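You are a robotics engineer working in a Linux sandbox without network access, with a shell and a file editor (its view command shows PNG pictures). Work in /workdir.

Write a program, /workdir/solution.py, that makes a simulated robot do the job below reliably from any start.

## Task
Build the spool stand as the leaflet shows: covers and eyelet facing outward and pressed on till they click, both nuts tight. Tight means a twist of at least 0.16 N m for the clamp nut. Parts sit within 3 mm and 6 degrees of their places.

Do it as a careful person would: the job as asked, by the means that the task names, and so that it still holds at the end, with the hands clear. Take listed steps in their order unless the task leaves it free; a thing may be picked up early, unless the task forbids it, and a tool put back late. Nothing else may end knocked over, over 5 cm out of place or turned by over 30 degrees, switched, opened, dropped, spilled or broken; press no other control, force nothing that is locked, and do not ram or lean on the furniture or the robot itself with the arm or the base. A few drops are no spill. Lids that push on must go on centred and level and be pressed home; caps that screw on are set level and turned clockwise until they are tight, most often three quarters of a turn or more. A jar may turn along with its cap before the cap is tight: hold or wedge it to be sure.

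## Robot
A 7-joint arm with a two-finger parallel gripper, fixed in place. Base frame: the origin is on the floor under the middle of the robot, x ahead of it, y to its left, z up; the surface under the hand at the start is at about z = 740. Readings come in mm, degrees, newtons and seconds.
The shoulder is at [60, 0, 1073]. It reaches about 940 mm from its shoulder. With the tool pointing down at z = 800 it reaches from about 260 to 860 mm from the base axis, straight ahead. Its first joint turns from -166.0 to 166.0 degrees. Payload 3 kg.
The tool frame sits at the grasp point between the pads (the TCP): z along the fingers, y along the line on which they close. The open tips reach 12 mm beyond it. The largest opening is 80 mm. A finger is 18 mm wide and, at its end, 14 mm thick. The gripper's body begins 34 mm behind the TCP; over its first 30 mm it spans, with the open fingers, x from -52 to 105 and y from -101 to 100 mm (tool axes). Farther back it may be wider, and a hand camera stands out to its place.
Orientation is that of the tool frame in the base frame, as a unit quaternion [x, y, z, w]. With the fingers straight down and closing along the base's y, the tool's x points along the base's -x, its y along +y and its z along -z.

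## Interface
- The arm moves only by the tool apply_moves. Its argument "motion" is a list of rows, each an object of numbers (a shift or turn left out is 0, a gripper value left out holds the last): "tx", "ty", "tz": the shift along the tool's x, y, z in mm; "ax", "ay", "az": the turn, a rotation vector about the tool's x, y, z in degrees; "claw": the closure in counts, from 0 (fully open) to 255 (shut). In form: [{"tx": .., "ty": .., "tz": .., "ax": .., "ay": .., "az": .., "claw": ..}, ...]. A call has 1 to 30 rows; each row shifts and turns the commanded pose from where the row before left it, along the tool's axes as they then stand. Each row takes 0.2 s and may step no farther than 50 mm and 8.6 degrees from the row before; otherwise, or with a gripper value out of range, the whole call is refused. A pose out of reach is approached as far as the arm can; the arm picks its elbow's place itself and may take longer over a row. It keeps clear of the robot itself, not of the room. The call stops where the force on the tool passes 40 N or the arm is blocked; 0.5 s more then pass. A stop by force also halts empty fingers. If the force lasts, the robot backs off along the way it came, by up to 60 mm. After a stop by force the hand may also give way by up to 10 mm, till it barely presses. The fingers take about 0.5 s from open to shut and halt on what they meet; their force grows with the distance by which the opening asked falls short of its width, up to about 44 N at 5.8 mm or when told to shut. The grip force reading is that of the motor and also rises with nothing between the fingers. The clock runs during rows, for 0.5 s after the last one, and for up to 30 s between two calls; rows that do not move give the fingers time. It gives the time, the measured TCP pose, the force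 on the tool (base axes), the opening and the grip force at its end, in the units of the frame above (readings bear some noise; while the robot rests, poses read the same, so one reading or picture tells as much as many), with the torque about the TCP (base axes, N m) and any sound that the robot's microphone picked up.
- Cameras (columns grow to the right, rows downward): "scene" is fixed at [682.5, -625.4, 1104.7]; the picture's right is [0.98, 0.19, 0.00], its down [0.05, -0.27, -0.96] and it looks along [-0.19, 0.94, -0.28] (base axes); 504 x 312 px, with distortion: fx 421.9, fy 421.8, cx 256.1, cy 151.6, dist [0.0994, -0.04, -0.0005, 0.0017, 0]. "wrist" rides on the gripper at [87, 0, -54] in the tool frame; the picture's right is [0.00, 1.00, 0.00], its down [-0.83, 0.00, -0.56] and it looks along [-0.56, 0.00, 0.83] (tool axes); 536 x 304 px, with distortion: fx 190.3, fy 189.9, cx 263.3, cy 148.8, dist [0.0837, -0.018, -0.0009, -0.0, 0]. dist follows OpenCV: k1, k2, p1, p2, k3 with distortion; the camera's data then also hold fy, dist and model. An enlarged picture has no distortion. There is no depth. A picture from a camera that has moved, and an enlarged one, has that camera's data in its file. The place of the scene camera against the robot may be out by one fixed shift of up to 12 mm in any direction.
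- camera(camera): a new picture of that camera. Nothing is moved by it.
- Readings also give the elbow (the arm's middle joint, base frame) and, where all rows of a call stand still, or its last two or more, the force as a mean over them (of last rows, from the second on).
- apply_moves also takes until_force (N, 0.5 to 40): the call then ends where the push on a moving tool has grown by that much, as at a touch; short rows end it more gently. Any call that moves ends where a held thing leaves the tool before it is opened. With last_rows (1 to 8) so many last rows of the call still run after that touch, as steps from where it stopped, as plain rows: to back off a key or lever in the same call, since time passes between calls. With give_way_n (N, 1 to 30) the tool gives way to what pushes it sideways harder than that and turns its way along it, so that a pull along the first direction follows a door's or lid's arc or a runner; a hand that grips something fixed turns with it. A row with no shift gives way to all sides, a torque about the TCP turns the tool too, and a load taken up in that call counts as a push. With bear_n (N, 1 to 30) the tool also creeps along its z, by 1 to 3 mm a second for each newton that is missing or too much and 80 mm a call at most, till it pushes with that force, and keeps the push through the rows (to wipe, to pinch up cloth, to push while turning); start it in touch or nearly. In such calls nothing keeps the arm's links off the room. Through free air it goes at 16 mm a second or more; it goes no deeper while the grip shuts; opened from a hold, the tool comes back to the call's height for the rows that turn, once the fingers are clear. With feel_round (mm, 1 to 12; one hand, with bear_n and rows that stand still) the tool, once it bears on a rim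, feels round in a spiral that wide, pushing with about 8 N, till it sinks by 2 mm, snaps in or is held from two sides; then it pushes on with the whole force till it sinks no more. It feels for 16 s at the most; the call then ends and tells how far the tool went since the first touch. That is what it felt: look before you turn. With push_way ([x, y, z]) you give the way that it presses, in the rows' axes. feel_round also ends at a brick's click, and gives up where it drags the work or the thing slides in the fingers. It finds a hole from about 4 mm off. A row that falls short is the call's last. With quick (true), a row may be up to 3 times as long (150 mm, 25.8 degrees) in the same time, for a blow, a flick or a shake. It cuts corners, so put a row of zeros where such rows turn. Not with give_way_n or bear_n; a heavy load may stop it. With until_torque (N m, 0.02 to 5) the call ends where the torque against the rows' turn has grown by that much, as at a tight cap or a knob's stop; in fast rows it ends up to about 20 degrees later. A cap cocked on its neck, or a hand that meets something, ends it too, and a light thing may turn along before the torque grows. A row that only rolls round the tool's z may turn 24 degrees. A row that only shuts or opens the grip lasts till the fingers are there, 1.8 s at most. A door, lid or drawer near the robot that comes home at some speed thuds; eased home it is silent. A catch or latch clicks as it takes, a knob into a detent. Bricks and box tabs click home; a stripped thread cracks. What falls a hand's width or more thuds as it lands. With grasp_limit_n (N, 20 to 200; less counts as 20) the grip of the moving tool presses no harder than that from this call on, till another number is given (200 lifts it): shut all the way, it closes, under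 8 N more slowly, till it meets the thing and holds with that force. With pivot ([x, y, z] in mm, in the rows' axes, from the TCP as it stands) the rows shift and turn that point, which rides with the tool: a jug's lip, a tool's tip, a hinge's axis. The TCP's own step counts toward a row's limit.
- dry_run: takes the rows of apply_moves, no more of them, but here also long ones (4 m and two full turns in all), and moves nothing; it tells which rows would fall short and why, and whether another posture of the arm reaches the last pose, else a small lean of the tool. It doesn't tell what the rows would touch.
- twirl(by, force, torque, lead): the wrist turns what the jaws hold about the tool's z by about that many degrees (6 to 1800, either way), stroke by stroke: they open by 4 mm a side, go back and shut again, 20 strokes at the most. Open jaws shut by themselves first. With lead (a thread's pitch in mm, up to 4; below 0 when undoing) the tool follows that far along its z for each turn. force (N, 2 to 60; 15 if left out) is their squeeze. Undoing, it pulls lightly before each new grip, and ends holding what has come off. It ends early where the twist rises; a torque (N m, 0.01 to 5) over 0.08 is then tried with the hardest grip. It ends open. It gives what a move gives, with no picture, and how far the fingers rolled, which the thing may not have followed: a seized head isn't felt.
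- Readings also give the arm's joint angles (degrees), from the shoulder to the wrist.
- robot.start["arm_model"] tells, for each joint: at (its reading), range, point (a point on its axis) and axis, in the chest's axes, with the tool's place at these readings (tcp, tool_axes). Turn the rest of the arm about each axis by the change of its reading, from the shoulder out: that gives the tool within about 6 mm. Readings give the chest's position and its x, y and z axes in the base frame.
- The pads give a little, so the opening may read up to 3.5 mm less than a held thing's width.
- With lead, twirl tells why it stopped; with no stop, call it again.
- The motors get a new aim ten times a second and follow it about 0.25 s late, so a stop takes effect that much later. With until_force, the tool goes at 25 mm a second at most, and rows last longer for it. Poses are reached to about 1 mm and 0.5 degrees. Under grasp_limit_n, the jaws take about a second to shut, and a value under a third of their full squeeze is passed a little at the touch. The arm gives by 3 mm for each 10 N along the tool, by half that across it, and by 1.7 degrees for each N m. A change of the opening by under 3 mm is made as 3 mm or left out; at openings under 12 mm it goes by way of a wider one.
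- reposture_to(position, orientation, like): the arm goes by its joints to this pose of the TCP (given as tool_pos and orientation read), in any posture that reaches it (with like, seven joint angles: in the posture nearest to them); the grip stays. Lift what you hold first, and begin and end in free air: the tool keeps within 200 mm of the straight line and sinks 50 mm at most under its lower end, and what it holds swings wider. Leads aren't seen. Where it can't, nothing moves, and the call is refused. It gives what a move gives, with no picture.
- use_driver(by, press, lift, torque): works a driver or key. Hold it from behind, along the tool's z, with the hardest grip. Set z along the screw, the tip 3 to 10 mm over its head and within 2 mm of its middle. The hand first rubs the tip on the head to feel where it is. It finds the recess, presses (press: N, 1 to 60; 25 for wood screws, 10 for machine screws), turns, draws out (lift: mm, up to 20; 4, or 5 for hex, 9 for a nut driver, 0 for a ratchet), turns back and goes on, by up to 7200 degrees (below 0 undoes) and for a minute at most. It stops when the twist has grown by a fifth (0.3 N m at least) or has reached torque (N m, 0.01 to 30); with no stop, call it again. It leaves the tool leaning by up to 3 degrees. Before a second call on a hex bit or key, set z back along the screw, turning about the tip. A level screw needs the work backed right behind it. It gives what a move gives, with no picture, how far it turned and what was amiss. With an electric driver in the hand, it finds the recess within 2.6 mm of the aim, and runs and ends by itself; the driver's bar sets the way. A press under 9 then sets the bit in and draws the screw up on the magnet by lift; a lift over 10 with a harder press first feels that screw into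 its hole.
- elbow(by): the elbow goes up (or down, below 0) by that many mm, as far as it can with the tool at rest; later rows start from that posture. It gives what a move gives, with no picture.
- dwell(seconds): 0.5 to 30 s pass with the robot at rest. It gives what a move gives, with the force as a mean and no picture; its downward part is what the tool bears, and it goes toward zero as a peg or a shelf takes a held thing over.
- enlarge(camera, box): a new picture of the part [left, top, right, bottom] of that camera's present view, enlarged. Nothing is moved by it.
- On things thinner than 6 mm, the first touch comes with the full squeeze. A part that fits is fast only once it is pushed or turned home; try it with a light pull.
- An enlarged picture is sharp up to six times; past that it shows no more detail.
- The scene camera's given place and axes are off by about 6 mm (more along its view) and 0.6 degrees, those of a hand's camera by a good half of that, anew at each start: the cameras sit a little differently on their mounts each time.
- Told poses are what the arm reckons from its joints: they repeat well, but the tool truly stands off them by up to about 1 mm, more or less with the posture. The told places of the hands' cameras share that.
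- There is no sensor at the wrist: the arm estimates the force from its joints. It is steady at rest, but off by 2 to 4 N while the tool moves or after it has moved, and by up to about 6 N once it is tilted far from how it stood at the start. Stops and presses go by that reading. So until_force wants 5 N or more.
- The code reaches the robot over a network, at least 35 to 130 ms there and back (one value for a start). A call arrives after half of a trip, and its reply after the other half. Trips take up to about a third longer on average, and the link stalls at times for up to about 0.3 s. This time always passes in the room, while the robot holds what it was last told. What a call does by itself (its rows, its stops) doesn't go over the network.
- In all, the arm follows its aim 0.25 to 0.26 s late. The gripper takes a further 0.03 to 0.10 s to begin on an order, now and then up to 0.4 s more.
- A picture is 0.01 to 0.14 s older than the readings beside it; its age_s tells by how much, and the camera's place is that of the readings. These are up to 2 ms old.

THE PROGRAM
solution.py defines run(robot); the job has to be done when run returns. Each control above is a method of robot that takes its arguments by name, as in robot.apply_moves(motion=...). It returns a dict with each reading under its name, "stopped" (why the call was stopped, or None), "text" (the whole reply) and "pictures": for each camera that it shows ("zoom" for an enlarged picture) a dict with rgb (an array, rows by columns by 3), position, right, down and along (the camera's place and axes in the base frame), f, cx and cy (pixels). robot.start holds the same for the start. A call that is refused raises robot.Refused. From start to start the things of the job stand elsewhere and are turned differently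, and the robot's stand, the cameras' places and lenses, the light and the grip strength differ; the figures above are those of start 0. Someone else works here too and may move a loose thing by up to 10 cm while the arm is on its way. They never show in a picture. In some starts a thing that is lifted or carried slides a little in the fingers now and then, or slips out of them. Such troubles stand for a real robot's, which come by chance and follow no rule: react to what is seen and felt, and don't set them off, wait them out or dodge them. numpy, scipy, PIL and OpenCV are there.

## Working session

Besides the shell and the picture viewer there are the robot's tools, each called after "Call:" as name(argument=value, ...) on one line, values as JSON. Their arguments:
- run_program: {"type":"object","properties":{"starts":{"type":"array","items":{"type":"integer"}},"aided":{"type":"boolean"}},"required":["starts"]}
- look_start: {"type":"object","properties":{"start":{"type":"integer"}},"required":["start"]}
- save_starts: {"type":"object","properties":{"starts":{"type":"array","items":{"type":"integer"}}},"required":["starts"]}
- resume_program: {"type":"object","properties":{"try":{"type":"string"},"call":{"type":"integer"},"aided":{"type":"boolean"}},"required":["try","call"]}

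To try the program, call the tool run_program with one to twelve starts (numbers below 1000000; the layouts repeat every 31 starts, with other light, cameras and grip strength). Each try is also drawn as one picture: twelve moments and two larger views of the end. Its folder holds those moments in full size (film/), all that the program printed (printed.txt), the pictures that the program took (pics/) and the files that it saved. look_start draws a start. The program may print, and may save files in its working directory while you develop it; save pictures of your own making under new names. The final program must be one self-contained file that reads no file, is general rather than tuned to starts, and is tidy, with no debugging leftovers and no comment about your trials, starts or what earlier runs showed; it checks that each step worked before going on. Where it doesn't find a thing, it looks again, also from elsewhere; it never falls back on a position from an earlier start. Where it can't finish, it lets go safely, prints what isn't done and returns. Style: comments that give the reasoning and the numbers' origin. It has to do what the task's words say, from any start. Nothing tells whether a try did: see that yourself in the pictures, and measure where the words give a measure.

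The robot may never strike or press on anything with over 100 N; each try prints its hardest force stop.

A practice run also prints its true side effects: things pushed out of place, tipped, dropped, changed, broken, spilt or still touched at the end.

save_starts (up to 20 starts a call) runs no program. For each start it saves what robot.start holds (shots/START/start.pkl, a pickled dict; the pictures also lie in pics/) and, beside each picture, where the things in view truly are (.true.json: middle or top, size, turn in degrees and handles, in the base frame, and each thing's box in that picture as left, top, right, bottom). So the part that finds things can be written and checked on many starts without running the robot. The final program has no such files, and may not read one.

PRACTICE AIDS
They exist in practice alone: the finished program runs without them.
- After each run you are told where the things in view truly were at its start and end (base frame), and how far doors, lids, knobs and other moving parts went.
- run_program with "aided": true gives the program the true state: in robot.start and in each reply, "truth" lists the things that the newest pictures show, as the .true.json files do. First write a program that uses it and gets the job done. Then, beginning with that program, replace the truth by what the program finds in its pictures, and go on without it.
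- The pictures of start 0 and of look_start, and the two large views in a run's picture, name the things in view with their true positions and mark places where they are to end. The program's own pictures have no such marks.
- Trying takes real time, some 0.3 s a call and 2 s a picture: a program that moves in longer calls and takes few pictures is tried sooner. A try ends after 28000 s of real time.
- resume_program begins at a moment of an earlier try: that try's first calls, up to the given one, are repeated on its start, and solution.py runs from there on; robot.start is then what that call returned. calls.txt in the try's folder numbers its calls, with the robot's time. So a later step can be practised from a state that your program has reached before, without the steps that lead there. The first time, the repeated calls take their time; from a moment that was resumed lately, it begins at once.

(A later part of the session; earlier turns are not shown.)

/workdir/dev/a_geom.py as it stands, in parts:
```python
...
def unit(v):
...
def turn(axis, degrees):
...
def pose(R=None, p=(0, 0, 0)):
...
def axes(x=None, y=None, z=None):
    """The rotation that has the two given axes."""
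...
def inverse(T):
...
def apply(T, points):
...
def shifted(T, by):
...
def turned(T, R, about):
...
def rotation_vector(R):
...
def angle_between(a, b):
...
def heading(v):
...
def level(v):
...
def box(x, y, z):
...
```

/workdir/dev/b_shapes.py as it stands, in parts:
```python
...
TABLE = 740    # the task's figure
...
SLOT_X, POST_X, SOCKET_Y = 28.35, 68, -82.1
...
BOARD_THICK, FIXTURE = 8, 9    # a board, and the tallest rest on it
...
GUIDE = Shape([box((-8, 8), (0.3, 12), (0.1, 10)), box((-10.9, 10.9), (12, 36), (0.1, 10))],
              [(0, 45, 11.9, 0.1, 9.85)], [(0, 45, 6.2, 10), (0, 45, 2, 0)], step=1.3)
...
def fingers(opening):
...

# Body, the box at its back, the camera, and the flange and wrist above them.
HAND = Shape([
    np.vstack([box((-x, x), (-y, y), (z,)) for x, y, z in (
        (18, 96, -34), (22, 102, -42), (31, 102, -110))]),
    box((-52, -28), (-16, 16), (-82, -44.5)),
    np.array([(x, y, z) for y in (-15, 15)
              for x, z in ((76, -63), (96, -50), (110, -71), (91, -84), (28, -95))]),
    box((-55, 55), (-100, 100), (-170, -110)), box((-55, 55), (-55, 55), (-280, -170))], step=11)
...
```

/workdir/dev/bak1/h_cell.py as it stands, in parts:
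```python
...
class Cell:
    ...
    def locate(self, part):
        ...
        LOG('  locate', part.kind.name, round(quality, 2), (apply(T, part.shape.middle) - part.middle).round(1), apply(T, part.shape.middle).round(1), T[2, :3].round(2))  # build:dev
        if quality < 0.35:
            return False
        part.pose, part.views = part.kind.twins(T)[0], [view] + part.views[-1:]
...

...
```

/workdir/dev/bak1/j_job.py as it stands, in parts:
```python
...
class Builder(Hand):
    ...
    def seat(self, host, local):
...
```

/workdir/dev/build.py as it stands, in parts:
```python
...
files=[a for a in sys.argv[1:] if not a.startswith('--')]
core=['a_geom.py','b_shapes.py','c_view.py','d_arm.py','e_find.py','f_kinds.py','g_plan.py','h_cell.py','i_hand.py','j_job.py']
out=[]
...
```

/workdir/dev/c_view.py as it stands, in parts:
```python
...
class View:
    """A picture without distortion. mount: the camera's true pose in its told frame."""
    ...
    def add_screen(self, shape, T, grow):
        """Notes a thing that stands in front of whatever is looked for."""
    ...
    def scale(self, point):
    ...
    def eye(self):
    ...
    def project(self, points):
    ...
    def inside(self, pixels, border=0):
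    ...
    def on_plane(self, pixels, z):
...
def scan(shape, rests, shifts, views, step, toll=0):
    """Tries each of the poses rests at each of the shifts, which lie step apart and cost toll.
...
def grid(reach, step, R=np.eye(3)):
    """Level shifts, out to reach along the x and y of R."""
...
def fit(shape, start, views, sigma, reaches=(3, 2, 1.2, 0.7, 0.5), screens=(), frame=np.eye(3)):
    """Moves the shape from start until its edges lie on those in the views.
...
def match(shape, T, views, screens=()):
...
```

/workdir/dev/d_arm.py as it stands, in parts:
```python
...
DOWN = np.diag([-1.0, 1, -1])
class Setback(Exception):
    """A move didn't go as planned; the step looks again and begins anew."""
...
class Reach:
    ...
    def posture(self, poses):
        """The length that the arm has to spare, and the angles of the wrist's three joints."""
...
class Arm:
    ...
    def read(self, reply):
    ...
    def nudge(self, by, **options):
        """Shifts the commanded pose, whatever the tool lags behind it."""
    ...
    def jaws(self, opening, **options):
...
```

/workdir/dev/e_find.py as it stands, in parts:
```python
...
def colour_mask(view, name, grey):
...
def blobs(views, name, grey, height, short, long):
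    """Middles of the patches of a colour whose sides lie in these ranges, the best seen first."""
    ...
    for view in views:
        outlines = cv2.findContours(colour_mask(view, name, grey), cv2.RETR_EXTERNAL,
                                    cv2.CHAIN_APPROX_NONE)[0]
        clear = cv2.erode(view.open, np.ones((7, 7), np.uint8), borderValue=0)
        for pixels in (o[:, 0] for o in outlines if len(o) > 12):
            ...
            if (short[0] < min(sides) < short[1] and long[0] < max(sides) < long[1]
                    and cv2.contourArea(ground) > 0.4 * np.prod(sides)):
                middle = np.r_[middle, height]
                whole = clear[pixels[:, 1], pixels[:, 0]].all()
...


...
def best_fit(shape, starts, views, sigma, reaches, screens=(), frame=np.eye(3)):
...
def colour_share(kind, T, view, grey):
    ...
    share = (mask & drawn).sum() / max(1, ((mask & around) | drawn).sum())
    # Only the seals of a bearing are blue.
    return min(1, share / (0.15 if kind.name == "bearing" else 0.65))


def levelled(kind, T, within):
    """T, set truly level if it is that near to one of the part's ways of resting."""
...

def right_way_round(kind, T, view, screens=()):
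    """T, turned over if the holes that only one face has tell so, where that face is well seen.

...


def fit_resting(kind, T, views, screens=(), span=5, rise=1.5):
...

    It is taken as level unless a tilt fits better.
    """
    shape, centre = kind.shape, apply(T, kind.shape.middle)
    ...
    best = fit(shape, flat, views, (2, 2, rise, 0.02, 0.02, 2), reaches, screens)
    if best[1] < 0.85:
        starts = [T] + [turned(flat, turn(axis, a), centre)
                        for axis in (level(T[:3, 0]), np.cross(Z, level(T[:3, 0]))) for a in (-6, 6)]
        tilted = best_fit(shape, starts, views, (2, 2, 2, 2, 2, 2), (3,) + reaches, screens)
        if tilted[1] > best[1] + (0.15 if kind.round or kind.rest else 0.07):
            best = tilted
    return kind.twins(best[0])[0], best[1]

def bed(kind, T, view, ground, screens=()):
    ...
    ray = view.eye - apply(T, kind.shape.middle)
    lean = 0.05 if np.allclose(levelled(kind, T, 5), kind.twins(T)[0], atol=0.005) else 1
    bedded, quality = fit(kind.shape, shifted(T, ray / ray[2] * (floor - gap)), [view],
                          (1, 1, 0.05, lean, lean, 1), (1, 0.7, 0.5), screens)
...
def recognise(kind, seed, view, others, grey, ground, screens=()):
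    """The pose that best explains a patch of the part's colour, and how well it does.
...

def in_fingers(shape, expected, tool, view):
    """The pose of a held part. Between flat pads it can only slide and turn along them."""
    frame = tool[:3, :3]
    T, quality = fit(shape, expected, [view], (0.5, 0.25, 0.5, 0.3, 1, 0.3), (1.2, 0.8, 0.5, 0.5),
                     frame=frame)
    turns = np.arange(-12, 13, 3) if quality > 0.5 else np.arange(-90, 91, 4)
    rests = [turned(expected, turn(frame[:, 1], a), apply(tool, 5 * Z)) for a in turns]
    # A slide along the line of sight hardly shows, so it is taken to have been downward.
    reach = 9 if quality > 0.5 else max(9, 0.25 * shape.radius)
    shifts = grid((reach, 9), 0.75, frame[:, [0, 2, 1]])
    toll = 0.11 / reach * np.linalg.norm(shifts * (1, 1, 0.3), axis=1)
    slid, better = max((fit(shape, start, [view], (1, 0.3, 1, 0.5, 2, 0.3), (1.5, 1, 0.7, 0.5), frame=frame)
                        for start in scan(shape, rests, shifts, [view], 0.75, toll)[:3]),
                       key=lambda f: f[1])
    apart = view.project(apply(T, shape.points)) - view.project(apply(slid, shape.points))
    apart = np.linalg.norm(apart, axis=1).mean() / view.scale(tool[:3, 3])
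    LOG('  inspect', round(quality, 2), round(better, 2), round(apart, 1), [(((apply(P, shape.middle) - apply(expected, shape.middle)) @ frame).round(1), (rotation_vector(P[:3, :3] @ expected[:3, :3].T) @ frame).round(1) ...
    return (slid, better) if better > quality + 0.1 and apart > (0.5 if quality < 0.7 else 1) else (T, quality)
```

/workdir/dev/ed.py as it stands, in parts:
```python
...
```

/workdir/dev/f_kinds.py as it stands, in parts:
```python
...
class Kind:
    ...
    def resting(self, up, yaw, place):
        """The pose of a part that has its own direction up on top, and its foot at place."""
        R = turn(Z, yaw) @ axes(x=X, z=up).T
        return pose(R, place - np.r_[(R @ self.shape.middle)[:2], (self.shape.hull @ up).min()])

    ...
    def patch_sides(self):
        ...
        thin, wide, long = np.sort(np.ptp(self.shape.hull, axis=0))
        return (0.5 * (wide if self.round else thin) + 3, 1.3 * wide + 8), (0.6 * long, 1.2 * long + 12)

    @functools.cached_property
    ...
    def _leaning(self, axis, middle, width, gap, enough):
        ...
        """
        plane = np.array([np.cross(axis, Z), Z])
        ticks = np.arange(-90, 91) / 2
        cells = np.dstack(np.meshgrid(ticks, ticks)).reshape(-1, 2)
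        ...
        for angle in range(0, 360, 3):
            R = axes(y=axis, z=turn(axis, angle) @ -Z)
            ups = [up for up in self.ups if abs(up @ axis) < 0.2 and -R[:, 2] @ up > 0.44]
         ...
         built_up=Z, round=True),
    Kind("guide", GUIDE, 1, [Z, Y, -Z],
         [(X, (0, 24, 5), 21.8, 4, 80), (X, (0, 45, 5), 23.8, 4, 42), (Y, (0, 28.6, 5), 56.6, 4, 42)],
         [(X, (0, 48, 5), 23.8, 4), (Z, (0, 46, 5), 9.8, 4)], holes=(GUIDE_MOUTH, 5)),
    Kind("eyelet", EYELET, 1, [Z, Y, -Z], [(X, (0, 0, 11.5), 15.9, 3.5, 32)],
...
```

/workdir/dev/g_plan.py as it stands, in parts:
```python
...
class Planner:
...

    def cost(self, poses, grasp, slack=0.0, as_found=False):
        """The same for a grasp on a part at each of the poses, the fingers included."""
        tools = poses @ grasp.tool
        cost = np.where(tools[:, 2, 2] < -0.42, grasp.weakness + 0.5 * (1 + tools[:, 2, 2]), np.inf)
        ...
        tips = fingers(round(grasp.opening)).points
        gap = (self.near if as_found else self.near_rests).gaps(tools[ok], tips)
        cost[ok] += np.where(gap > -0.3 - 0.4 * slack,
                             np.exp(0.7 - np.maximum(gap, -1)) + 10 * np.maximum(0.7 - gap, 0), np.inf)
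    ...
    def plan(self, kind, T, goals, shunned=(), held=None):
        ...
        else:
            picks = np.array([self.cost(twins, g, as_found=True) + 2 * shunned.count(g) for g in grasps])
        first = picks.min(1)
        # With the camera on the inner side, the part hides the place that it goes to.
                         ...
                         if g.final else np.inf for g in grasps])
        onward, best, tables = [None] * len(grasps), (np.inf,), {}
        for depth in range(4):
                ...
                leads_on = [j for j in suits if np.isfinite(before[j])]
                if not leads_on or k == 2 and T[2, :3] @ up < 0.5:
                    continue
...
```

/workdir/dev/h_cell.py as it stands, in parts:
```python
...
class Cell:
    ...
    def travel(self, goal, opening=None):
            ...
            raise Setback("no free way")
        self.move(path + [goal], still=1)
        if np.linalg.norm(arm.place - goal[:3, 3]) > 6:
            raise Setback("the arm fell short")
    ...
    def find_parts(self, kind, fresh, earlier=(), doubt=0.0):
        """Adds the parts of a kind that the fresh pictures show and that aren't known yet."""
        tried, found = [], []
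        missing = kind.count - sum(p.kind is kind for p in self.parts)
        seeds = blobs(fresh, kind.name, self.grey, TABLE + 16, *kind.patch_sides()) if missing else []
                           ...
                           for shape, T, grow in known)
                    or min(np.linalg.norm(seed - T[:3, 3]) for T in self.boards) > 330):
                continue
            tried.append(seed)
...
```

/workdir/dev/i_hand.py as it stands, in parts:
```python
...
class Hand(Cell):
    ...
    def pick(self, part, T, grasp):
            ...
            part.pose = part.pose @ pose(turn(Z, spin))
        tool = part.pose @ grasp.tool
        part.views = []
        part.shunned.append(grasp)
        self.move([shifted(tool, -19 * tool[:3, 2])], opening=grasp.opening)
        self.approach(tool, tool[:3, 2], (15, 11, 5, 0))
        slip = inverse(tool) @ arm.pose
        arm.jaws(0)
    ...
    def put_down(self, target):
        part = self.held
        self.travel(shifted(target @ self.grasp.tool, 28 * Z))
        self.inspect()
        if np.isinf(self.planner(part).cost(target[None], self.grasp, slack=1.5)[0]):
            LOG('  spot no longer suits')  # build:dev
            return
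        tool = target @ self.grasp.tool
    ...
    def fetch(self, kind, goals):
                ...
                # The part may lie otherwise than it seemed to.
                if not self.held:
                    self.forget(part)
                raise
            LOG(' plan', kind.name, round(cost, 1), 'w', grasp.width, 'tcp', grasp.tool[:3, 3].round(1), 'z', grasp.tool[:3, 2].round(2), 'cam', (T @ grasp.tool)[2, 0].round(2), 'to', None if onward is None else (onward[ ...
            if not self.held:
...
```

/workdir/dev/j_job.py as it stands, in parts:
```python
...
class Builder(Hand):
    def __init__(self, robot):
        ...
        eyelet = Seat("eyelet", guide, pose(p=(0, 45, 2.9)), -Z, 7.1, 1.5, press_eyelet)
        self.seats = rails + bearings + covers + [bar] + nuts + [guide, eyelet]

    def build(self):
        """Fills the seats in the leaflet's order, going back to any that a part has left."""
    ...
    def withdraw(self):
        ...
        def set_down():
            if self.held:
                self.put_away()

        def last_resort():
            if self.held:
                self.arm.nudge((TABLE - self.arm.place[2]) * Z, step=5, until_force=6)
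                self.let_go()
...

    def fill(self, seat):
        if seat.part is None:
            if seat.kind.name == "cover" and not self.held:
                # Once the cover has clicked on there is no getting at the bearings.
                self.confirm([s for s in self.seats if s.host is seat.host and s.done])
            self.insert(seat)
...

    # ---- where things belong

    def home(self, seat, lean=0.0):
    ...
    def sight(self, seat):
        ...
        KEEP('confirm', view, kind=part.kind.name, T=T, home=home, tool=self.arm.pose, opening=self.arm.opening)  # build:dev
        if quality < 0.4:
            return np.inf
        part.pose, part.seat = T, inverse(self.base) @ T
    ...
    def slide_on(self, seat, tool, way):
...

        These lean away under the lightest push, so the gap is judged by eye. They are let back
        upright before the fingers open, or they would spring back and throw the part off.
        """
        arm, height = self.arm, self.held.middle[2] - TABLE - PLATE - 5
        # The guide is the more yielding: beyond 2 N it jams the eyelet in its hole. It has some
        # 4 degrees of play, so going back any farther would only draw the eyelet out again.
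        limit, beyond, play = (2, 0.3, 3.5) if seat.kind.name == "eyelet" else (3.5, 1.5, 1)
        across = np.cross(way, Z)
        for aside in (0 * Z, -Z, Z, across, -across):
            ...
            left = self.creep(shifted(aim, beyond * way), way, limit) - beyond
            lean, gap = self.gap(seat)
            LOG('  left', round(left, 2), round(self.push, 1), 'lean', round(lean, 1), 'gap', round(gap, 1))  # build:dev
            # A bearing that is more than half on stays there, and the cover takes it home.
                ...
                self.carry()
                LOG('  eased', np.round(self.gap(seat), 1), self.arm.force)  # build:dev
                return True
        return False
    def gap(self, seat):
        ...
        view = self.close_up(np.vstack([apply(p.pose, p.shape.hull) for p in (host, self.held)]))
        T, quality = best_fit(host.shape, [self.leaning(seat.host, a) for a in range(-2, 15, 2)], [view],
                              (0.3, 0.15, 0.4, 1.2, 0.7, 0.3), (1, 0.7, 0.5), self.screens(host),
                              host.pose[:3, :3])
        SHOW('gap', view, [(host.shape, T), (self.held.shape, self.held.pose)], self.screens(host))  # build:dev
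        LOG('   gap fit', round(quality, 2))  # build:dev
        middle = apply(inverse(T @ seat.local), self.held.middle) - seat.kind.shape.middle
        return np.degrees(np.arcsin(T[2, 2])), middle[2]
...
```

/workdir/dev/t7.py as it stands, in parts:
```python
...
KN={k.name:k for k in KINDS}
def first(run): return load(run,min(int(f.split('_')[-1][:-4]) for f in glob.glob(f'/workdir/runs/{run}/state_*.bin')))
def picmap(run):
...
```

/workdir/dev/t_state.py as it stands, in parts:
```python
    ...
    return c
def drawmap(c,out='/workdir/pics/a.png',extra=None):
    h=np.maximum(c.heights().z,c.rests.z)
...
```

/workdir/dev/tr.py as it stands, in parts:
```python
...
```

```bash
cd /workdir/dev; python3 t13.py | cut -c1-220; grep -h -A14 'STEP 12' /workdir/runs/033_start13/log.txt | cut -c1-150 | head -3; c=$(grep ' before' /workdir/runs/033_start13/log.txt | tail -1 | awk '{print substr($2,2)}'); awk -v a=$c '{c=substr($2,2)+0} c>=a' /workdir/runs/033_start13/trace.txt | head -16
```

```text
030_start1 left -0.92 2.4 lean 6.6 gap 1.2 T84/87 | eased [4.1 3.8]  T87/87 | => 9.9
      | left -0.54 1.3 lean 6.7 gap 2.0 T84/87 | eased [3.9 4.3]  T87/87 | => 18.9
030_start11 left -0.13 2.1 lean 3.9 gap 1.1 T85/87 | eased [3.5 2.7]  T88/87 | => 18.9
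030_start3 left -0.66 1.5 lean 4.3 gap 0.6 T84/88 | eased [2 0.8] [- T86/87 | => 19.0
030_start6 left -0.43 0.7 lean 6.0 gap 1.6 T85/87 | eased [0 1.2] [1 T89/87 | => 19.0
033_start10 left -0.25 1.5 lean 5.8 gap 2.0 T85/87 | eased [3.9 2.3]  T88/87 | => 18.8
033_start13 left -0.31 3.2 lean 5.9 gap 2.0 T85/87 | eased [2.9 1.8]  T88/87 | => 18.9
033_start14 left 6.21 2.5 lean -1.8 gap 3.3 T90/88 | left 4.23 2.4 lean 6.1 gap 6.5 T85/88 | left -0.59 -0.7 lean 6.9 gap 2.3 T84/88 | eased [4 2.5] [- T87/88 | => 18.7
033_start16 left -0.48 2.7 lean 6.9 gap 2.2 T83/88 | eased [3.9 2.9]  T87/88 | => 18.9
033_start4 left 5.42 2.5 lean 0.9 gap 3.9 T90/88 | left -0.43 2.3 lean 3.9 gap 0.6 T84/88 | eased [3.9 0.6]  T84/88 | => 10.1
033_start5 left -0.58 3.2 lean 7.0 gap 2.3 T83/87 | eased [2.9 1.9]  T88/88 | => 18.9
033_start7 left -0.05 0.9 lean 3.8 gap 1.1 T85/87 | eased [3.8 1.1]  T85/87 | => 19.0
033_start8 left -0.46 2.7 lean -2.2 gap -3.8 T83/87 | eased [3.6 0.5]  T83/87 | => 10.0
      | left 7.52 2.0 lean -1.7 gap 4.4 T90/87 | left 4.49 2.6 lean 6.0 gap 6.6 T84/87 | left -0.72 2.0 lean 6.0 gap 1.9 T83/87 | eased [1.8 0.6]  T85/87 | => 10.0
      | left -1.14 1.8 lean -2.1 gap -4.4 T84/87 | eased [-2.1 -4.4 T84/87 | => 10.0
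      | left -0.32 1.8 lean 4.6 gap 1.1 T84/88 | eased [4 1.2] [- T84/88 | => 10.0
      | left -0.28 2.1 lean 4.3 gap 1.0 T84/88 | eased [4.2 1.1]  T84/88 | => 10.0
      | left -0.6 2.4 lean 6.1 gap 2.1 T84/86 | eased [2.5 0.9]  T87/86 | => 18.9
1939 #1223 STEP 12 eyelet 3927
1939 #1223 plan eyelet 11.3 w 15.9 tcp [0 0 20] z [0 0 -1] cam -0.0 to ([706 -18 748] [0 0 1])
1950 #1226 locate eyelet 5 0.91 [-0.6 -0.1 0] [587.1 541.5 755.7] [0 0 1]
2044 #1293    . 8.5 [-0.1  0.1  0. ] -0.4 [ 0.2 -0.2  0.1]
2046 #1294    . 7.9 [ 0.4 -0.4 -0. ] -0.3 [ 0.3 -0.3  0.3]
2047 #1295    . 6.2 [ 0.  -0.  -0.2] -0.1 [-0.  -0.  -0.2]
2048 #1296    . 4.9 [-0.2  0.2 -0.2] 0.3 [ 0.  -0.1 -0.7]
2050 #1297    . 3.9 [ 0.3 -0.3 -0.2] 0.3 [-0.1  0.1 -0.8]
2051 #1298    . 3.3 [-0.1  0.1 -0.4] 0.4 [-0.4  0.4 -0.8]
2052 #1299    . 1.6 [-0.2  0.2 -0.4] 1.1 [-0.   0.  -0.1]
2054 #1300    . 0.7 [ 0.2 -0.2  0.1] 1.6 [-0.2  0.2  0.2]
2055 #1301    . -0.0 [-0.  -0.  -0.5] 3.2 [-0.   0.2  2.5]
```

```bash
cd /workdir/dev; cat > /tmp/e1.py <<'EOF'
from ed import sub
# 1. swept hand
sub('b_shapes.py','''# Body, the box at its back, the camera, and the flange and wrist above them.
''','''# Body, the box at its back, the camera, and the flange and wrist above them. The box and the
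# camera are drawn 23 mm too tall, which covers the hand's straight way in and out of a grasp.
''')
sub('b_shapes.py','box((-52, -28), (-16, 16), (-82, -44.5)),','box((-52, -28), (-16, 16), (-105, -44.5)),')
sub('b_shapes.py','''((76, -63), (96, -50), (110, -71), (91, -84), (28, -95))]),''','''((76, -63), (96, -50), (110, -71), (110, -94), (28, -118), (28, -95))]),''')
sub('h_cell.py','''        self.move(path + [goal], still=1)
''','''        # A stop takes effect 0.25 s late, so the way down ends at a pace that can't hit hard.
        path += [shifted(goal, up * Z) for up in (24, 16, 8, 0) if up < end[2, 3] - goal[2, 3] + 1]
        self.move(path, still=1)
''')
sub('i_hand.py','''        tool = part.pose @ grasp.tool
        part.views = []
        part.shunned.append(grasp)
        self.move([shifted(tool, -19 * tool[:3, 2])], opening=grasp.opening)
        self.approach(tool, tool[:3, 2], (15, 11, 5, 0))
        slip''','''        if np.isinf(self.planner(part).cost(part.pose[None], grasp, slack=1.5, risk=0)[0]):
            return
        tool = part.pose @ grasp.tool
        part.views = []
        part.shunned.append(grasp)
        self.move([shifted(tool, 8 * Z - 18 * tool[:3, 2])], step=8, opening=grasp.opening)
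        self.approach(tool, tool[:3, 2], (19, 15, 11, 5, 0))
        if np.linalg.norm(arm.place - tool[:3, 3]) > 1.3:
            self.move([tool], step=4, until_force=9)
        if np.linalg.norm(arm.place - tool[:3, 3]) > 1.8:
            raise Setback(f"the fingers met something at the {part.kind.name}")
        slip''')
# 3. put_away
sub('i_hand.py','''        part = self.held
        tool = self.planner(part).any_spot(part.kind, self.grasp) @ self.grasp.tool
        self.travel(shifted(tool, 28 * Z))
        self.grasp.width = self.arm.opening + 1
        self.creep(shifted(tool, -1 * Z), -Z, 2)
''','''        part, meant = self.held, self.grasp.slid(self.grasp.intended)
        tool = self.planner(part).any_spot(part.kind, meant) @ meant.tool
        # A part that has swung round between the pads hangs lower by up to half its length.
        self.travel(shifted(tool, (15 + part.shape.radius) * Z))
        self.grasp.width = self.arm.opening + 1
        self.creep(shifted(tool, -1 * Z), -Z, 2, 1 + part.shape.radius / 50)
''')
sub('i_hand.py','''                if not self.held:
                    self.forget(part)
                raise
''','''                if self.held:
                    self.grasp.known = False
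                else:
                    self.forget(part)
                raise
''')
# 4. eyelet
sub('j_job.py','''        These lean away under the lightest push, so the gap is judged by eye. They are let back
        upright before the fingers open, or they would spring back and throw the part off.
''','''        These lean away under the lightest push. They are let back upright before the fingers
        open, or they would spring back and throw the part off.
''')
sub('j_job.py','''        # The guide is the more yielding: beyond 2 N it jams the eyelet in its hole. It has some
        # 4 degrees of play, so going back any farther would only draw the eyelet out again.
        limit, beyond, play = (2, 0.3, 3.5) if seat.kind.name == "eyelet" else (3.5, 1.5, 1)
''','''        # The guide is the more yielding, and jams the eyelet in its hole if it is pushed far.
        limit, beyond, play = (3, 0.3, 2) if seat.kind.name == "eyelet" else (3.5, 1.5, 1)
''')
sub('j_job.py','''            lean, gap = self.gap(seat)
''','''            # What the tool has gone beyond the part's halt, its host has leaned.
            lean, gap = 2.5 + np.degrees((seat.short - left) / height), seat.short + left
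            # An eyelet on the rim halts 4 mm early. A cover's way is too short to tell by that.
            if seat.kind.name != "eyelet":
                seen, gap = self.gap(seat)
                LOG('  by feel', round(lean, 1), 'seen', round(seen, 1))  # build:dev
                lean = max(lean, seen)
''')
sub('j_job.py','''                LOG('  eased', np.round(self.gap(seat), 1), self.arm.force)  # build:dev
''','''                LOG('  eased', np.round(self.gap(seat), 1), self.arm.force)  # build:dev
''')
sub('j_job.py','''        T, quality = best_fit(host.shape, [self.leaning(seat.host, a) for a in range(-2, 15, 2)], [view],
                              (0.3, 0.15, 0.4, 1.2, 0.7, 0.3), (1, 0.7, 0.5), self.screens(host),
                              host.pose[:3, :3])
''','''        starts = [self.leaning(seat.host, a) for a in range(-2, 15, 2)]
        T = best_fit(host.shape, starts, [view], (0.3, 0.15, 0.4, 1.2, 0.7, 0.3), (1, 0.7, 0.5),
                     self.screens(host), host.pose[:3, :3])[0]
''')
sub('j_job.py','''        LOG('   gap fit', round(quality, 2))  # build:dev
''','')
# 6/planner
sub('g_plan.py','''    def cost(self, poses, grasp, slack=0.0, as_found=False):
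        """The same for a grasp on a part at each of the poses, the fingers included."""
''','''    def cost(self, poses, grasp, slack=0.0, risk=None):
        """The same for a grasp on a part at each of the poses, the fingers included.

        risk: what it costs to reach in where a rest may be, if that is allowed at all.
        """
''')
sub('g_plan.py','''        gap = (self.near if as_found else self.near_rests).gaps(tools[ok], tips)
''','''        gap = self.near_rests.gaps(tools[ok], tips)
        if risk is not None:
            cost[ok] += risk * (gap < 0)
            gap = self.near.gaps(tools[ok], tips)
''')
sub('g_plan.py','''            picks = np.array([self.cost(twins, g, as_found=True) + 2 * shunned.count(g) for g in grasps])
''','''            raised = apply(T, kind.shape.hull)[:, 2].min() - TABLE - BOARD_THICK
            risk = 0 if 0 < kind.rest < 2 * raised else 4
            picks = np.array([self.cost(twins, g, risk=risk) + 3 * shunned.count(g) for g in grasps])
''')
sub('g_plan.py','''        onward, best, tables =''','''        if np.isinf(togo).all():
            raise Setback(f"no room for the hand at the {kind.name}'s seat")
        onward, best, tables =''')
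sub('g_plan.py','''k == 2 and T[2, :3] @ up < 0.5''','''k > 1 and T[2, :3] @ up < 0.5''')
sub('f_kinds.py','''        R = turn(Z, yaw) @ axes(x=X, z=up).T
''','''        R = turn(Z, yaw) @ axes(x=Z if up[0] else X, z=up).T
''')
sub('f_kinds.py','''        plane = np.array([np.cross(axis, Z), Z])
''','''        top = Y if axis is Z else Z
        plane = np.array([np.cross(axis, top), top])
''')
sub('f_kinds.py','''z=turn(axis, angle) @ -Z)''','''z=turn(axis, angle) @ -top)''')
sub('f_kinds.py','''    Kind("guide", GUIDE, 1, [Z, Y, -Z],
         [(X, (0, 24, 5), 21.8, 4, 80), (X, (0, 45, 5), 23.8, 4, 42), (Y, (0, 28.6, 5), 56.6, 4, 42)],
''','''    Kind("guide", GUIDE, 1, [Z, Y, -Z, (1, 0.03, 0), (-1, 0.03, 0)],
         [(X, (0, 24, 5), 21.8, 4, 80), (X, (0, 45, 5), 23.8, 4, 42), (Y, (0, 28.6, 5), 56.6, 4, 42),
          (Z, (0, 28, 5), 9.8, 4, 90)],
''')
# 7
sub('h_cell.py','if quality < 0.4:\n            SHOW','if quality < 0.35:\n            SHOW')
EOF
PYTHONPATH=/workdir/dev python3 /tmp/e1.py; cat t_grasps.py; python3 - <<'EOF'
import sys; sys.path.insert(0,'/workdir/dev')
from t_state import *
for g in KINDS[5].grasps[:len(KINDS[5].grasps)//2]:
    if g.width<10: print(g.tool[:3,3].round(1),g.tool[:3,2].round(2),round(g.weakness,2),g.final)
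print(len(KINDS[5].grasps))
for s in (2,4,5,7,8,9,10,12,13,14,16,19):
    c=load(f'033_start{s}',min(int(f.split('_')[-1][:-4]) for f in glob.glob(f'/workdir/runs/033_start{s}/state_*.bin')))
    studs=apply(c.base,[(k*POST_X,0,60) for k in (1,-1)])
    print(s,c.arm.reach.posture(np.array([pose(DOWN,p) for p in studs]))[0],c.arm.reach.posture(np.array([pose(DOWN,p+55*Z) for p in studs]))[0],c.base[:2,3],heading(c.base[:3,0])-heading(c.base[:3,3]))
EOF
```

```text
import time
from f_kinds import *
for k in KINDS:
    t=time.time(); G=k.grasps; print(k.name,len(G),round(time.time()-t,1))
    for g in G[:len(G)//2]:
        a=np.degrees(np.arctan2(-g.tool[1,2],-g.tool[2,2]))
        if abs(g.tool[0,1])>.9 and g.tool[0,3]>=0 and round(a) in (0,33,51,90): print('    ',round(a),g.width,g.tool[:3,3].round(1),round(g.weakness,2))
[ 0. 46.  5.] [ 0. -1.  0.] 0.0 True
[ 0.  41.5  5. ] [ 0. -1.  0.] 0.11 False
[-1.5 41.5  5. ] [ 0.26 -0.97  0.  ] 0.11 False
[-10.  41.   5.] [ 0.45 -0.89  0.  ] 0.11 False
[-10.5  41.    5. ] [ 0.5  -0.87  0.  ] 0.11 False
[-11.  41.   5.] [ 0.54 -0.84  0.  ] 0.11 False
[-11.   40.5   5. ] [ 0.59 -0.81  0.  ] 0.11 False
[-11.5  40.5   5. ] [ 0.63 -0.78  0.  ] 0.11 False
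[-11.5  40.    5. ] [ 0.67 -0.74  0.  ] 0.11 False
[-11.5  40.    5. ] [ 0.71 -0.71  0.  ] 0.11 False
[-12.   39.5   5. ] [ 0.74 -0.67  0.  ] 0.11 False
[-12.   39.5   5. ] [ 0.78 -0.63  0.  ] 0.11 False
[-12.5  39.5   5. ] [ 0.81 -0.59  0.  ] 0.11 False
[-12.5  39.    5. ] [ 0.84 -0.54  0.  ] 0.11 False
[-12.5  38.5   5. ] [ 0.87 -0.5   0.  ] 0.11 False
[-13.   38.5   5. ] [ 0.89 -0.45  0.  ] 0.11 False
[-13.5  30.    5. ] [ 0.97 -0.26  0.  ] 0.11 False
[-13.5  28.    5. ] [ 1. -0.  0.] 0.11 False
[-13.5  26.5   5. ] [ 0.97  0.26 -0.  ] 0.11 False
[-12.5  25.    5. ] [ 0.87  0.5  -0.  ] 0.11 False
[-11.5  24.    5. ] [ 0.71  0.71 -0.  ] 0.11 False
[-10.5  23.    5. ] [ 0.5   0.87 -0.  ] 0.11 False
[10.5 23.   5. ] [-0.5   0.87  0.  ] 0.11 False
[11.5 24.   5. ] [-0.71  0.71  0.  ] 0.11 False
[12.5 25.   5. ] [-0.87  0.5   0.  ] 0.11 False
[13.5 26.5  5. ] [-0.97  0.26  0.  ] 0.11 False
[13.5 28.   5. ] [-1.  0.  0.] 0.11 False
[13.5 30.   5. ] [-0.97 -0.26  0.  ] 0.11 False
[13.  38.5  5. ] [-0.89 -0.45  0.  ] 0.11 False
[12.5 38.5  5. ] [-0.87 -0.5   0.  ] 0.11 False
[12.5 39.   5. ] [-0.84 -0.54  0.  ] 0.11 False
[12.5 39.5  5. ] [-0.81 -0.59  0.  ] 0.11 False
[12.  39.5  5. ] [-0.78 -0.63  0.  ] 0.11 False
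[12.  39.5  5. ] [-0.74 -0.67  0.  ] 0.11 False
[11.5 40.   5. ] [-0.71 -0.71  0.  ] 0.11 False
[11.5 40.   5. ] [-0.67 -0.74  0.  ] 0.11 False
[11.5 40.5  5. ] [-0.63 -0.78  0.  ] 0.11 False
[11.  40.5  5. ] [-0.59 -0.81  0.  ] 0.11 False
[11. 41.  5.] [-0.54 -0.84  0.  ] 0.11 False
[10.5 41.   5. ] [-0.5  -0.87  0.  ] 0.11 False
[10. 41.  5.] [-0.45 -0.89  0.  ] 0.11 False
[ 1.5 41.5  5. ] [-0.26 -0.97  0.  ] 0.11 False
792
2 [109.76 124.49] [113.25 128.06] [547.46 478.83] -80.4017456873822
4 [150.6  188.61] [154.32 192.6 ] [562.86 380.18] -70.49727859496232
5 [151.74 176.67] [155.48 180.58] [569.11 380.76] -76.29252733602712
7 [216.13 247.32] [220.35 251.82] [503.9  353.15] -73.04414785522277
8 [291.88 288.88] [296.87 293.84] [474.72 292.29] 94.84913542938835
9 [133.09 203.08] [136.7  207.18] [615.97 301.84] -56.231761704054975
10 [253.13 124.95] [257.68 128.51] [573.07 336.62] -159.06621212677888
12 [170.12 208.49] [174.01 212.67] [573.52 330.47] -70.5707884215379
13 [127.06 145.5 ] [130.66 149.22] [597.26 390.17] -79.2862907350065
14 [106.91  98.53] [110.37 101.94] [577.96 467.32] -90.48109831320286
16 [132.37 267.21] [135.99 271.92] [436.37 471.48] 5.484778973755333
19 [ -4.05 130.33] [ -1.1  133.95] [637.32 464.5 ] 9.397900084848722
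```

```bash
cd /workdir/dev; cat > /tmp/e2.py <<'EOF'
from ed import sub
sub('j_job.py','''        self.seats = rails + bearings + covers + [bar] + nuts + [guide, eyelet]
''','''        self.seats = rails + bearings + covers + [bar] + nuts + [guide, eyelet]
        self.leeway = 40    # mm that the base may be slid, well within the 5 cm that the task allows
''')
sub('j_job.py','''    def fill(self, seat):
        if seat.part is None:
''','''    def fill(self, seat):
        if not self.held and not any(s.part for s in self.seats):
            self.draw_base_near()
        if seat.part is None:
''')
sub('j_job.py','''    # ---- where things belong
''','''    def draw_base_near(self):
        """Slides the base by its near post, if the arm could hardly reach over the far one."""
        arm = self.arm
        posts = np.array([self.base @ pose(DOWN, (s * POST_X, 0, 26)) for s in (1, -1)])
        spare = arm.reach.posture(posts)[0]
        if spare.min() > 25 or self.leeway < 5:
            return
        way = level(arm.reach.shoulder - posts[spare.argmin(), :3, 3])
        tools = np.array([posts[spare.argmax()] @ pose(turn(Z, a)) for a in (0, 180)])
        hold = inverse(self.base) @ tools[self.planner().hand_cost(tools).argmin()]
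        self.travel(shifted(self.base @ hold, 55 * Z), 24)
        self.locate_base(self.base[:3, 3])
        self.approach(self.base @ hold, -Z, (24, 0))
        arm.jaws(0)
        before = arm.place
        arm.nudge(way * min(self.leeway, 38 - spare.min()), step=4, until_force=12)
        self.leeway -= np.linalg.norm(arm.place - before)
        self.place_base(shifted(self.base, (arm.place - before) * (1, 1, 0)))
        arm.jaws(24)
        self.way_out = [arm.place + 50 * Z]
        self.get_out()
        self.find_base_again()

    # ---- where things belong
''')
# 5 search
sub('h_cell.py','''                    or min(np.linalg.norm(seed - T[:3, 3]) for T in self.boards) > 330):
''','''                    or min(np.linalg.norm(seed - T[:3, 3]) for T in self.boards) > reach):
''')
sub('h_cell.py','''        tried, found = [], []
        missing =''','''        # At first all parts are on the boards or near them. One that has fallen may roll far.
        tried, found, reach = [], [], 600 if self.surveyed else 330
        missing =''')
sub('e_find.py','''    # Only the seals of a bearing are blue.
    return min(1, share / (0.15 if kind.name == "bearing" else 0.65))
''','''    if kind.name == "bearing":
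        # Only its seals are blue, and from the side they don't show.
        return np.clip(share / 0.15, 0.6 * (abs(unit(view.eye - T[:3, 3]) @ T[:3, 2]) < 0.35), 1)
    return min(1, share / 0.65)
''')
sub('e_find.py','''        outlines = cv2.findContours(colour_mask(view, name, grey), cv2.RETR_EXTERNAL,
                                    cv2.CHAIN_APPROX_NONE)[0]
''','''        mask = colour_mask(view, name, grey)
        if name == "bearing":
            # Seen from aslant, the ring of its seal breaks up.
            size = int(np.clip(5 * view.scale(view.on_plane(view.size / 2, TABLE)), 1, 25))
            mask = cv2.morphologyEx(mask, cv2.MORPH_CLOSE, np.ones((size | 1,) * 2, np.uint8))
        outlines = cv2.findContours(mask, cv2.RETR_EXTERNAL, cv2.CHAIN_APPROX_NONE)[0]
''')
sub('e_find.py','''                    and cv2.contourArea(ground) > 0.4 * np.prod(sides)):
''','''                    and cv2.contourArea(ground) > (0.1 if name == "bearing" else 0.4) * np.prod(sides)):
''')
sub('f_kinds.py','''        return (0.5 * (wide if self.round else thin) + 3, 1.3 * wide + 8), (0.6 * long, 1.2 * long + 12)
''','''        least = 3 if self.name == "bearing" else 3 + 0.5 * (wide if self.round else thin)
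        return (least, 1.3 * wide + 8), (0.6 * long, 1.2 * long + 12)
''')
# 6/7 fit_resting
sub('e_find.py','''    It is taken as level unless a tilt fits better.
    """''','''    It is taken as level unless a tilt fits better. A part that is known to be level at that
    height has to fit badly before a tilt is even tried.
    """''')
sub('e_find.py','''    if best[1] < 0.85:
        starts = [T] + [turned(flat, turn(axis, a), centre)
                        for axis in (level(T[:3, 0]), np.cross(Z, level(T[:3, 0]))) for a in (-6, 6)]
        tilted = best_fit(shape, starts, views, (2, 2, 2, 2, 2, 2), (3,) + reaches, screens)
        if tilted[1] > best[1] + (0.15 if kind.round or kind.rest else 0.07):
            best = tilted
''','''    length = level(max(T[:3, :3].T, key=lambda axis: -abs(axis[2])))
    doubtful = 0.55 if rise < 1 and is_level(kind, T) else 0.85
    for below, tilts in ((doubtful, (-6, 6)), (0.55, (-30, -17, 17, 30))):
        if best[1] < below:
            starts = [T] + [turned(flat, turn(axis, a), centre)
                            for axis in (length, np.cross(Z, length)) for a in tilts]
            tilted = best_fit(shape, starts, views, (2, 2, 2, 2, 2, 2), (3,) + reaches, screens)
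            if tilted[1] > best[1] + (0.15 if kind.round or kind.rest or tilts[0] < -6 else 0.07):
                best = tilted
''')
sub('e_find.py','''def right_way_round(''','''def is_level(kind, T):
    return any(angle_between(kind.twins(T)[0][:3, :3] @ up, Z) < 0.3 for up in kind.ups)


def right_way_round(''')
sub('e_find.py','''    lean = 0.05 if np.allclose(levelled(kind, T, 5), kind.twins(T)[0], atol=0.005) else 1
''','''    lean = 0.05 if np.allclose(levelled(kind, T, 5), kind.twins(T)[0], atol=0.005) else 1
''')
# 2 in_fingers
s=open('/workdir/dev/e_find.py').read()
i=s.index('def in_fingers')
s=s[:i]+'''def in_fingers(shape, expected, tool, view):
    """The pose of a held part, and its match.

    Between flat pads it mostly slides and turns along them, but a knock may also cock it.
    The farther a pose is from the one expected, the better it has to fit.
    """
    frame, pads = tool[:3, :3], apply(tool, 5 * Z)

    def slid(turns, reach):
        rests = [turned(expected, turn(frame[:, 1], a), pads) for a in turns]
        shifts = grid((reach, 9), 0.75, frame[:, [0, 2, 1]])
        # A slide along the line of sight hardly shows, so it is taken to have been downward.
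        toll = 0.11 / reach * np.linalg.norm(shifts * (1, 1, 0.3), axis=1)
        return best_fit(shape, scan(shape, rests, shifts, [view], 0.75, toll)[:3], [view],
                        (1, 0.3, 1, 0.5, 2, 0.3), (1.5, 1, 0.7, 0.5), frame=frame)

    def cocked():
        starts = [shifted(turned(expected, turn(frame @ spin, 1), pads), down * frame[:, 2])
                  for spin in box((-4, 0, 4), (-8, 0, 8), (-3, 0, 3)) for down in (0, 3)]
        return best_fit(shape, starts, [view], (1, 0.7, 1, 1.5, 2, 1.5), (2.5, 1.5, 1, 0.7, 0.5),
                        frame=frame)

    T, quality = fit(shape, expected, [view], (0.5, 0.25, 0.5, 0.3, 1, 0.3), (1.2, 0.8, 0.5, 0.5),
                     frame=frame)
    for below, margin, search in (
            (0.9, 0.1, lambda: slid(range(-12, 13, 3), 9)), (0.8, 0.15, cocked),
            (0.6, 0.15, lambda: slid(range(-90, 91, 4), max(9, 0.25 * shape.radius)))):
        if quality < below:
            other, better = search()
            apart = view.project(apply(T, shape.points)) - view.project(apply(other, shape.points))
            apart = np.linalg.norm(apart, axis=1).mean() / view.scale(pads)
            LOG('  inspect', below, round(quality, 2), round(better, 2), round(apart, 1), [(((apply(P, shape.middle) - apply(expected, shape.middle)) @ frame).round(1), (rotation_vector(P[:3, :3] @ expected[:3, :3].T) @ frame).round(1)) for P in (T, other)])  # build:dev
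            if better > max(quality + margin, 0.55) and apart > (0.5 if quality < 0.7 else 1):
                T, quality = other, better
    return T, quality
'''
open('/workdir/dev/e_find.py','w').write(s)
EOF
PYTHONPATH=/workdir/dev python3 /tmp/e2.py
cat > t15.py <<'EOF'
from t_lib import *
import e_find,importlib.util
np.set_printoptions(suppress=True,linewidth=200,precision=1)
src=open('/workdir/dev/bak3/e_find.py').read(); ns=dict(vars(e_find)); exec(src[src.index('def in_fingers'):],ns); ns['LOG']=lambda *a:0; old=ns['in_fingers']
e_find.LOG=lambda *a:0
for run in sys.argv[1:]:
    qs=[]
    for d in kept(run,'inspect'):
        S=KN[d['kind']].shape; v=d['view']; tool=d['tool']; E=d['T']; F=tool[:3,:3]
        A,qa=old(S,E,tool,v); B,qb=e_find.in_fingers(S,E,tool,v); qs.append(round(qb,2))
        if np.abs(apply(A,S.hull)-apply(B,S.hull)).max()>0.4 or qb<0.6:
            f=lambda T:f'{(apply(T@inverse(E),tool[:3,3])-tool[:3,3])@F} {rotation_vector(T[:3,:3]@E[:3,:3].T)@F}'
            print(run[4:],d['call'],d['kind'],f'{qa:.2f}',f(A),'|',f'{qb:.2f}',f(B),flush=True)
            Image.fromarray(overlay(v,[(S,B)])).save(f'/tmp/i_{run}_{d["call"]}.png')
EOF
(python3 t15.py 033_start2 033_start4 033_start5 033_start7 033_start8 033_start9 > /tmp/o1 2>&1 & python3 t15.py 033_start10 033_start12 033_start13 033_start14 033_start16 033_start19 > /tmp/o2 2>&1; wait); cat /tmp/o1 /tmp/o2 | sed 's/  */ /g'
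```

```text
start2 189 rail 0.42 [-2.4 0. 7. ] [ 0.6 86.2 0.5] | 0.67 [-0.4 0.9 -1.5] [ 0.9 0.1 -0.1]
start4 722 cover 0.50 [-7.5 0. 9. ] [-0.3 47.9 0.1] | 0.97 [0. 0.5 2.3] [ 2.3 -0.7 -0.3]
start4 724 cover 0.34 [ 2.7 -0.1 -2.6] [ -0.2 -20.7 0. ] | 0.22 [-0.7 0.1 -0. ] [ 0.1 0.3 -0.1]
start4 726 cover 0.41 [4.3 0. 2.5] [ -0.1 -88.9 0.2] | 0.18 [-0.1 -0. 0.2] [-0.1 0.3 0.1]
start4 729 cover 0.21 [0.1 0. 0. ] [ 0. 0.2 -0. ] | 0.21 [0.1 0. 0. ] [ 0. 0.2 -0. ]
start4 786 cover 0.56 [-9.4 0.1 11.1] [ 0.1 48.2 0.1] | 0.96 [1.1 0.2 2.8] [ 2.2 -0.1 0. ]
start4 788 cover 0.26 [-0.6 0. 0.1] [ 0.1 0.5 -0.1] | 0.26 [-0.6 0. 0.1] [ 0.1 0.5 -0.1]
start5 562 cover 0.39 [0.5 0.1 0.5] [ 0.1 -0.1 0. ] | 0.87 [0.5 0.3 1.6] [ 2.1 -3.4 0.1]
start5 1114 guide 0.84 [-3.1 -0. 2.8] [-0. 8.8 -0. ] | 0.99 [-0.5 0.3 -0.9] [0.1 0.1 0.1]
start5 1152 guide 0.50 [-1.3 -0.3 -0.8] [ 0.1 9.3 -0.1] | 0.56 [-0.3 1. -0.7] [ 3.6 6.9 -1.5]
start5 1154 guide 0.36 [ 0.1 -0. 0.2] [ 0. 0. -0.1] | 0.60 [ 0.9 -0. 0.9] [-2.7 -7. -4.4]
start7 1078 guide 0.52 [ 0.2 -0. 0.3] [-0.2 0.3 0.2] | 0.94 [ 1.4 -1. -0. ] [-3.2 -0.5 -0.1]
start8 338 bearing 0.45 [-0.3 -0. -0.4] [-0. -0.5 0. ] | 0.92 [-0.6 -0.5 -0.5] [-4. -1.2 -2.3]
start8 638 cover 0.64 [1.9 0.2 0.9] [-1.4 -0.9 0.3] | 0.90 [1.6 0.4 1. ] [-1.6 -0.4 0.8]
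start9 80 rail 0.78 [ 2.8 -0.2 0.1] [-0.3 0.7 0.1] | 0.76 [ 2.3 -0.2 0.6] [-0.3 0.1 0.1]
start9 103 rail 0.58 [ 0.1 -0.6 -0.2] [-0.3 -0.4 0.1] | 0.58 [ 0.1 -0.6 -0.2] [-0.3 -0.4 0.1]
start9 1517 guide 0.65 [-1.9 -0.1 0.1] [-0. 13.9 0. ] | 0.63 [-0.8 -0.1 -0. ] [ 0. 11.2 -0. ]
start9 1519 guide 0.49 [ 0.1 -0.1 -0.1] [ 0.1 -0.6 -0.2] | 0.49 [ 0.1 -0.1 -0.1] [ 0.1 -0.6 -0.2]
start9 1530 guide 0.45 [ 0.3 -0.2 -0.1] [ 0. -0.4 -0.1] | 0.45 [ 0.3 -0.2 -0.1] [ 0. -0.4 -0.1]
start10 428 bearing 0.99 [-0.2 0.4 3.2] [-0. -0.5 0. ] | 0.98 [0.5 0.4 2.7] [-0. -1. 0.]
start10 508 bearing 0.99 [ 1.9 0. -7.3] [ 0.1 2.8 -0. ] | 1.00 [ 2.7 0. -8.3] [ 0.1 -0.5 -0. ]
start10 546 bearing 0.63 [-0.3 0.2 -0.2] [-0. 0.1 -0. ] | 1.00 [-0.8 0. -0.2] [-2.2 0.1 -3. ]
start10 1028 cover 0.56 [0.3 0.1 4.4] [ 0.5 -6.8 -0.3] | 0.97 [0.8 0.4 1.7] [ 2.3 -4.5 0.1]
start10 1501 guide 0.72 [0.3 0.2 0.2] [ 0.1 -0.6 -0. ] | 0.97 [0.5 0.4 0.1] [ 4.4 -0.7 0. ]
start10 1523 guide 0.73 [ 0.1 -0.1 0. ] [-0. -0.3 -0. ] | 0.96 [ 0.4 0. -0.1] [ 4.5 -0.4 1.2]
start12 119 rail 0.87 [ 1.4 -0.3 0.9] [ 0.3 -1.4 -0. ] | 0.89 [ 1.5 -0.2 0.6] [-0.1 -0.8 0. ]
start14 686 cover 0.59 [0.9 0.3 0.4] [-0.2 0.4 0. ] | 0.59 [0.9 0.3 0.4] [-0.2 0.4 0. ]
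start19 81 rail 0.58 [ 0.3 -0.3 -0.3] [-0.5 -0.3 -0.1] | 0.58 [ 0.3 -0.3 -0.3] [-0.5 -0.3 -0.1]
start19 174 rail 0.53 [ 0.2 -0. -0.6] [-0.5 -0. 0. ] | 0.53 [ 0.2 -0. -0.6] [-0.5 -0. 0. ]
start19 547 cover 0.53 [ 0.8 -0.3 -0.2] [-0.1 -0.8 0.2] | 0.53 [ 0.8 -0.3 -0.2] [-0.1 -0.8 0.2]
```

```bash
cd /workdir/dev; cat > t16.py <<'EOF'
from t_lib import *
from t7 import picmap,truths
import t_state,e_find
e_find.LOG=lambda *a:0
np.set_printoptions(suppress=True,linewidth=200,precision=1)
run,name,a,b=sys.argv[1],sys.argv[2],int(sys.argv[3]),int(sys.argv[4]); K=KN[name]
c=t_state.load(run,max(x for x in (int(f.split('_')[-1][:-4]) for f in glob.glob(f'/workdir/runs/{run}/state_*.bin')) if x<=a)); pm=picmap(run); TR=truths(run)
P=np.array(eval(sys.argv[5]),float); ims=[]; n=0
for call in sorted(pm):
    if a<=call<=b:
        v=View(pic(run,pm[call]),c.mount); v.add_screen(fingers(80),v.told@inverse(c.camera),1.2)
        if not v.inside(v.project(P),K.shape.radius*v.scale(P)*.7): continue
        seeds=[s for s,_ in blobs([v],name,c.grey,TABLE+16,*K.patch_sides())]
        near=[s for s in seeds if np.linalg.norm((s-P)[:2])<20]
        out=f'{call} sc{v.scale(P):.1f} steep{unit(v.eye-P)[2]:.2f} seeds{len(seeds)} near{len(near)}'
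        if near and v.scale(P)>2.5:
            t=time.time(); T,m=recognise(K,near[0],v,[],c.grey,c.ground)
            if T is not None:
                out+=f' merit{m:.2f} {apply(T,K.shape.middle)} {T[2,:3].round(2)*100} {time.time()-t:.1f}s'
                ims.append(cv2.resize(overlay(v,[(K.shape,T)]),(402,228)))
        print(out); n+=1
        if n>int(sys.argv[6]): break
if ims:
    ims=(ims+[ims[0]*0]*8)[:8]; Image.fromarray(np.vstack([np.hstack(ims[i:i+4]) for i in (0,4)])).save('/workdir/pics/a.png')
EOF
python3 t16.py 033_start9 bearing 543 700 '(550,515.5,759)' 40 | tr '\n' ';'; echo; python3 tr.py 033_start9 guide 1535 1700 | tail -4;  python3 tr.py 033_start12 guide 1340 1500 | tail -3
```

```text
545 sc0.8 steep0.97 seeds0 near0;546 sc1.6 steep0.97 seeds0 near0;547 sc1.6 steep0.97 seeds0 near0;548 sc1.6 steep0.97 seeds0 near0;549 sc1.6 steep0.97 seeds0 near0;551 sc0.8 steep0.95 seeds0 near0;552 sc1.6 steep0.95 seeds0 near0;553 sc1.5 steep0.95 seeds0 near0;554 sc1.6 steep0.95 seeds0 near0;555 sc1.5 steep0.95 seeds0 near0;557 sc0.8 steep0.90 seeds0 near0;558 sc1.6 steep0.90 seeds0 near0;559 sc1.5 steep0.90 seeds0 near0;563 sc0.8 steep0.90 seeds0 near0;567 sc1.5 steep0.90 seeds0 near0;569 sc0.7 steep0.79 seeds1 near0;571 sc1.4 steep0.79 seeds0 near0;575 sc0.8 steep0.71 seeds0 near0;579 sc1.5 steep0.71 seeds0 near0;587 sc0.8 steep0.97 seeds0 near0;588 sc1.6 steep0.97 seeds0 near0;589 sc1.6 steep0.97 seeds0 near0;590 sc1.6 steep0.97 seeds0 near0;591 sc1.6 steep0.97 seeds0 near0;593 sc0.8 steep0.82 seeds0 near0;594 sc1.7 steep0.82 seeds0 near0;595 sc1.6 steep0.82 seeds0 near0;599 sc0.8 steep0.69 seeds0 near0;600 sc1.6 steep0.69 seeds0 near0;601 sc1.5 steep0.69 seeds0 near0;605 sc0.6 steep0.64 seeds0 near0;611 sc0.8 steep0.68 seeds0 near0;615 sc1.5 steep0.68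 seeds0 near0;617 sc0.8 steep0.79 seeds0 near0;620 sc1.6 steep0.79 seeds1 near1;621 sc1.6 steep0.79 seeds1 near1;623 sc0.8 steep0.97 seeds0 near0;624 sc1.6 steep0.97 seeds0 near0;625 sc1.6 steep0.97 seeds0 near0;626 sc1.6 steep0.97 seeds0 near0;627 sc1.6 steep0.97 seeds0 near0;
1535 [273 498 906 52 89]
1558 [468 402 759 -2 90]
1346 [328 571 759 -147 90]
```

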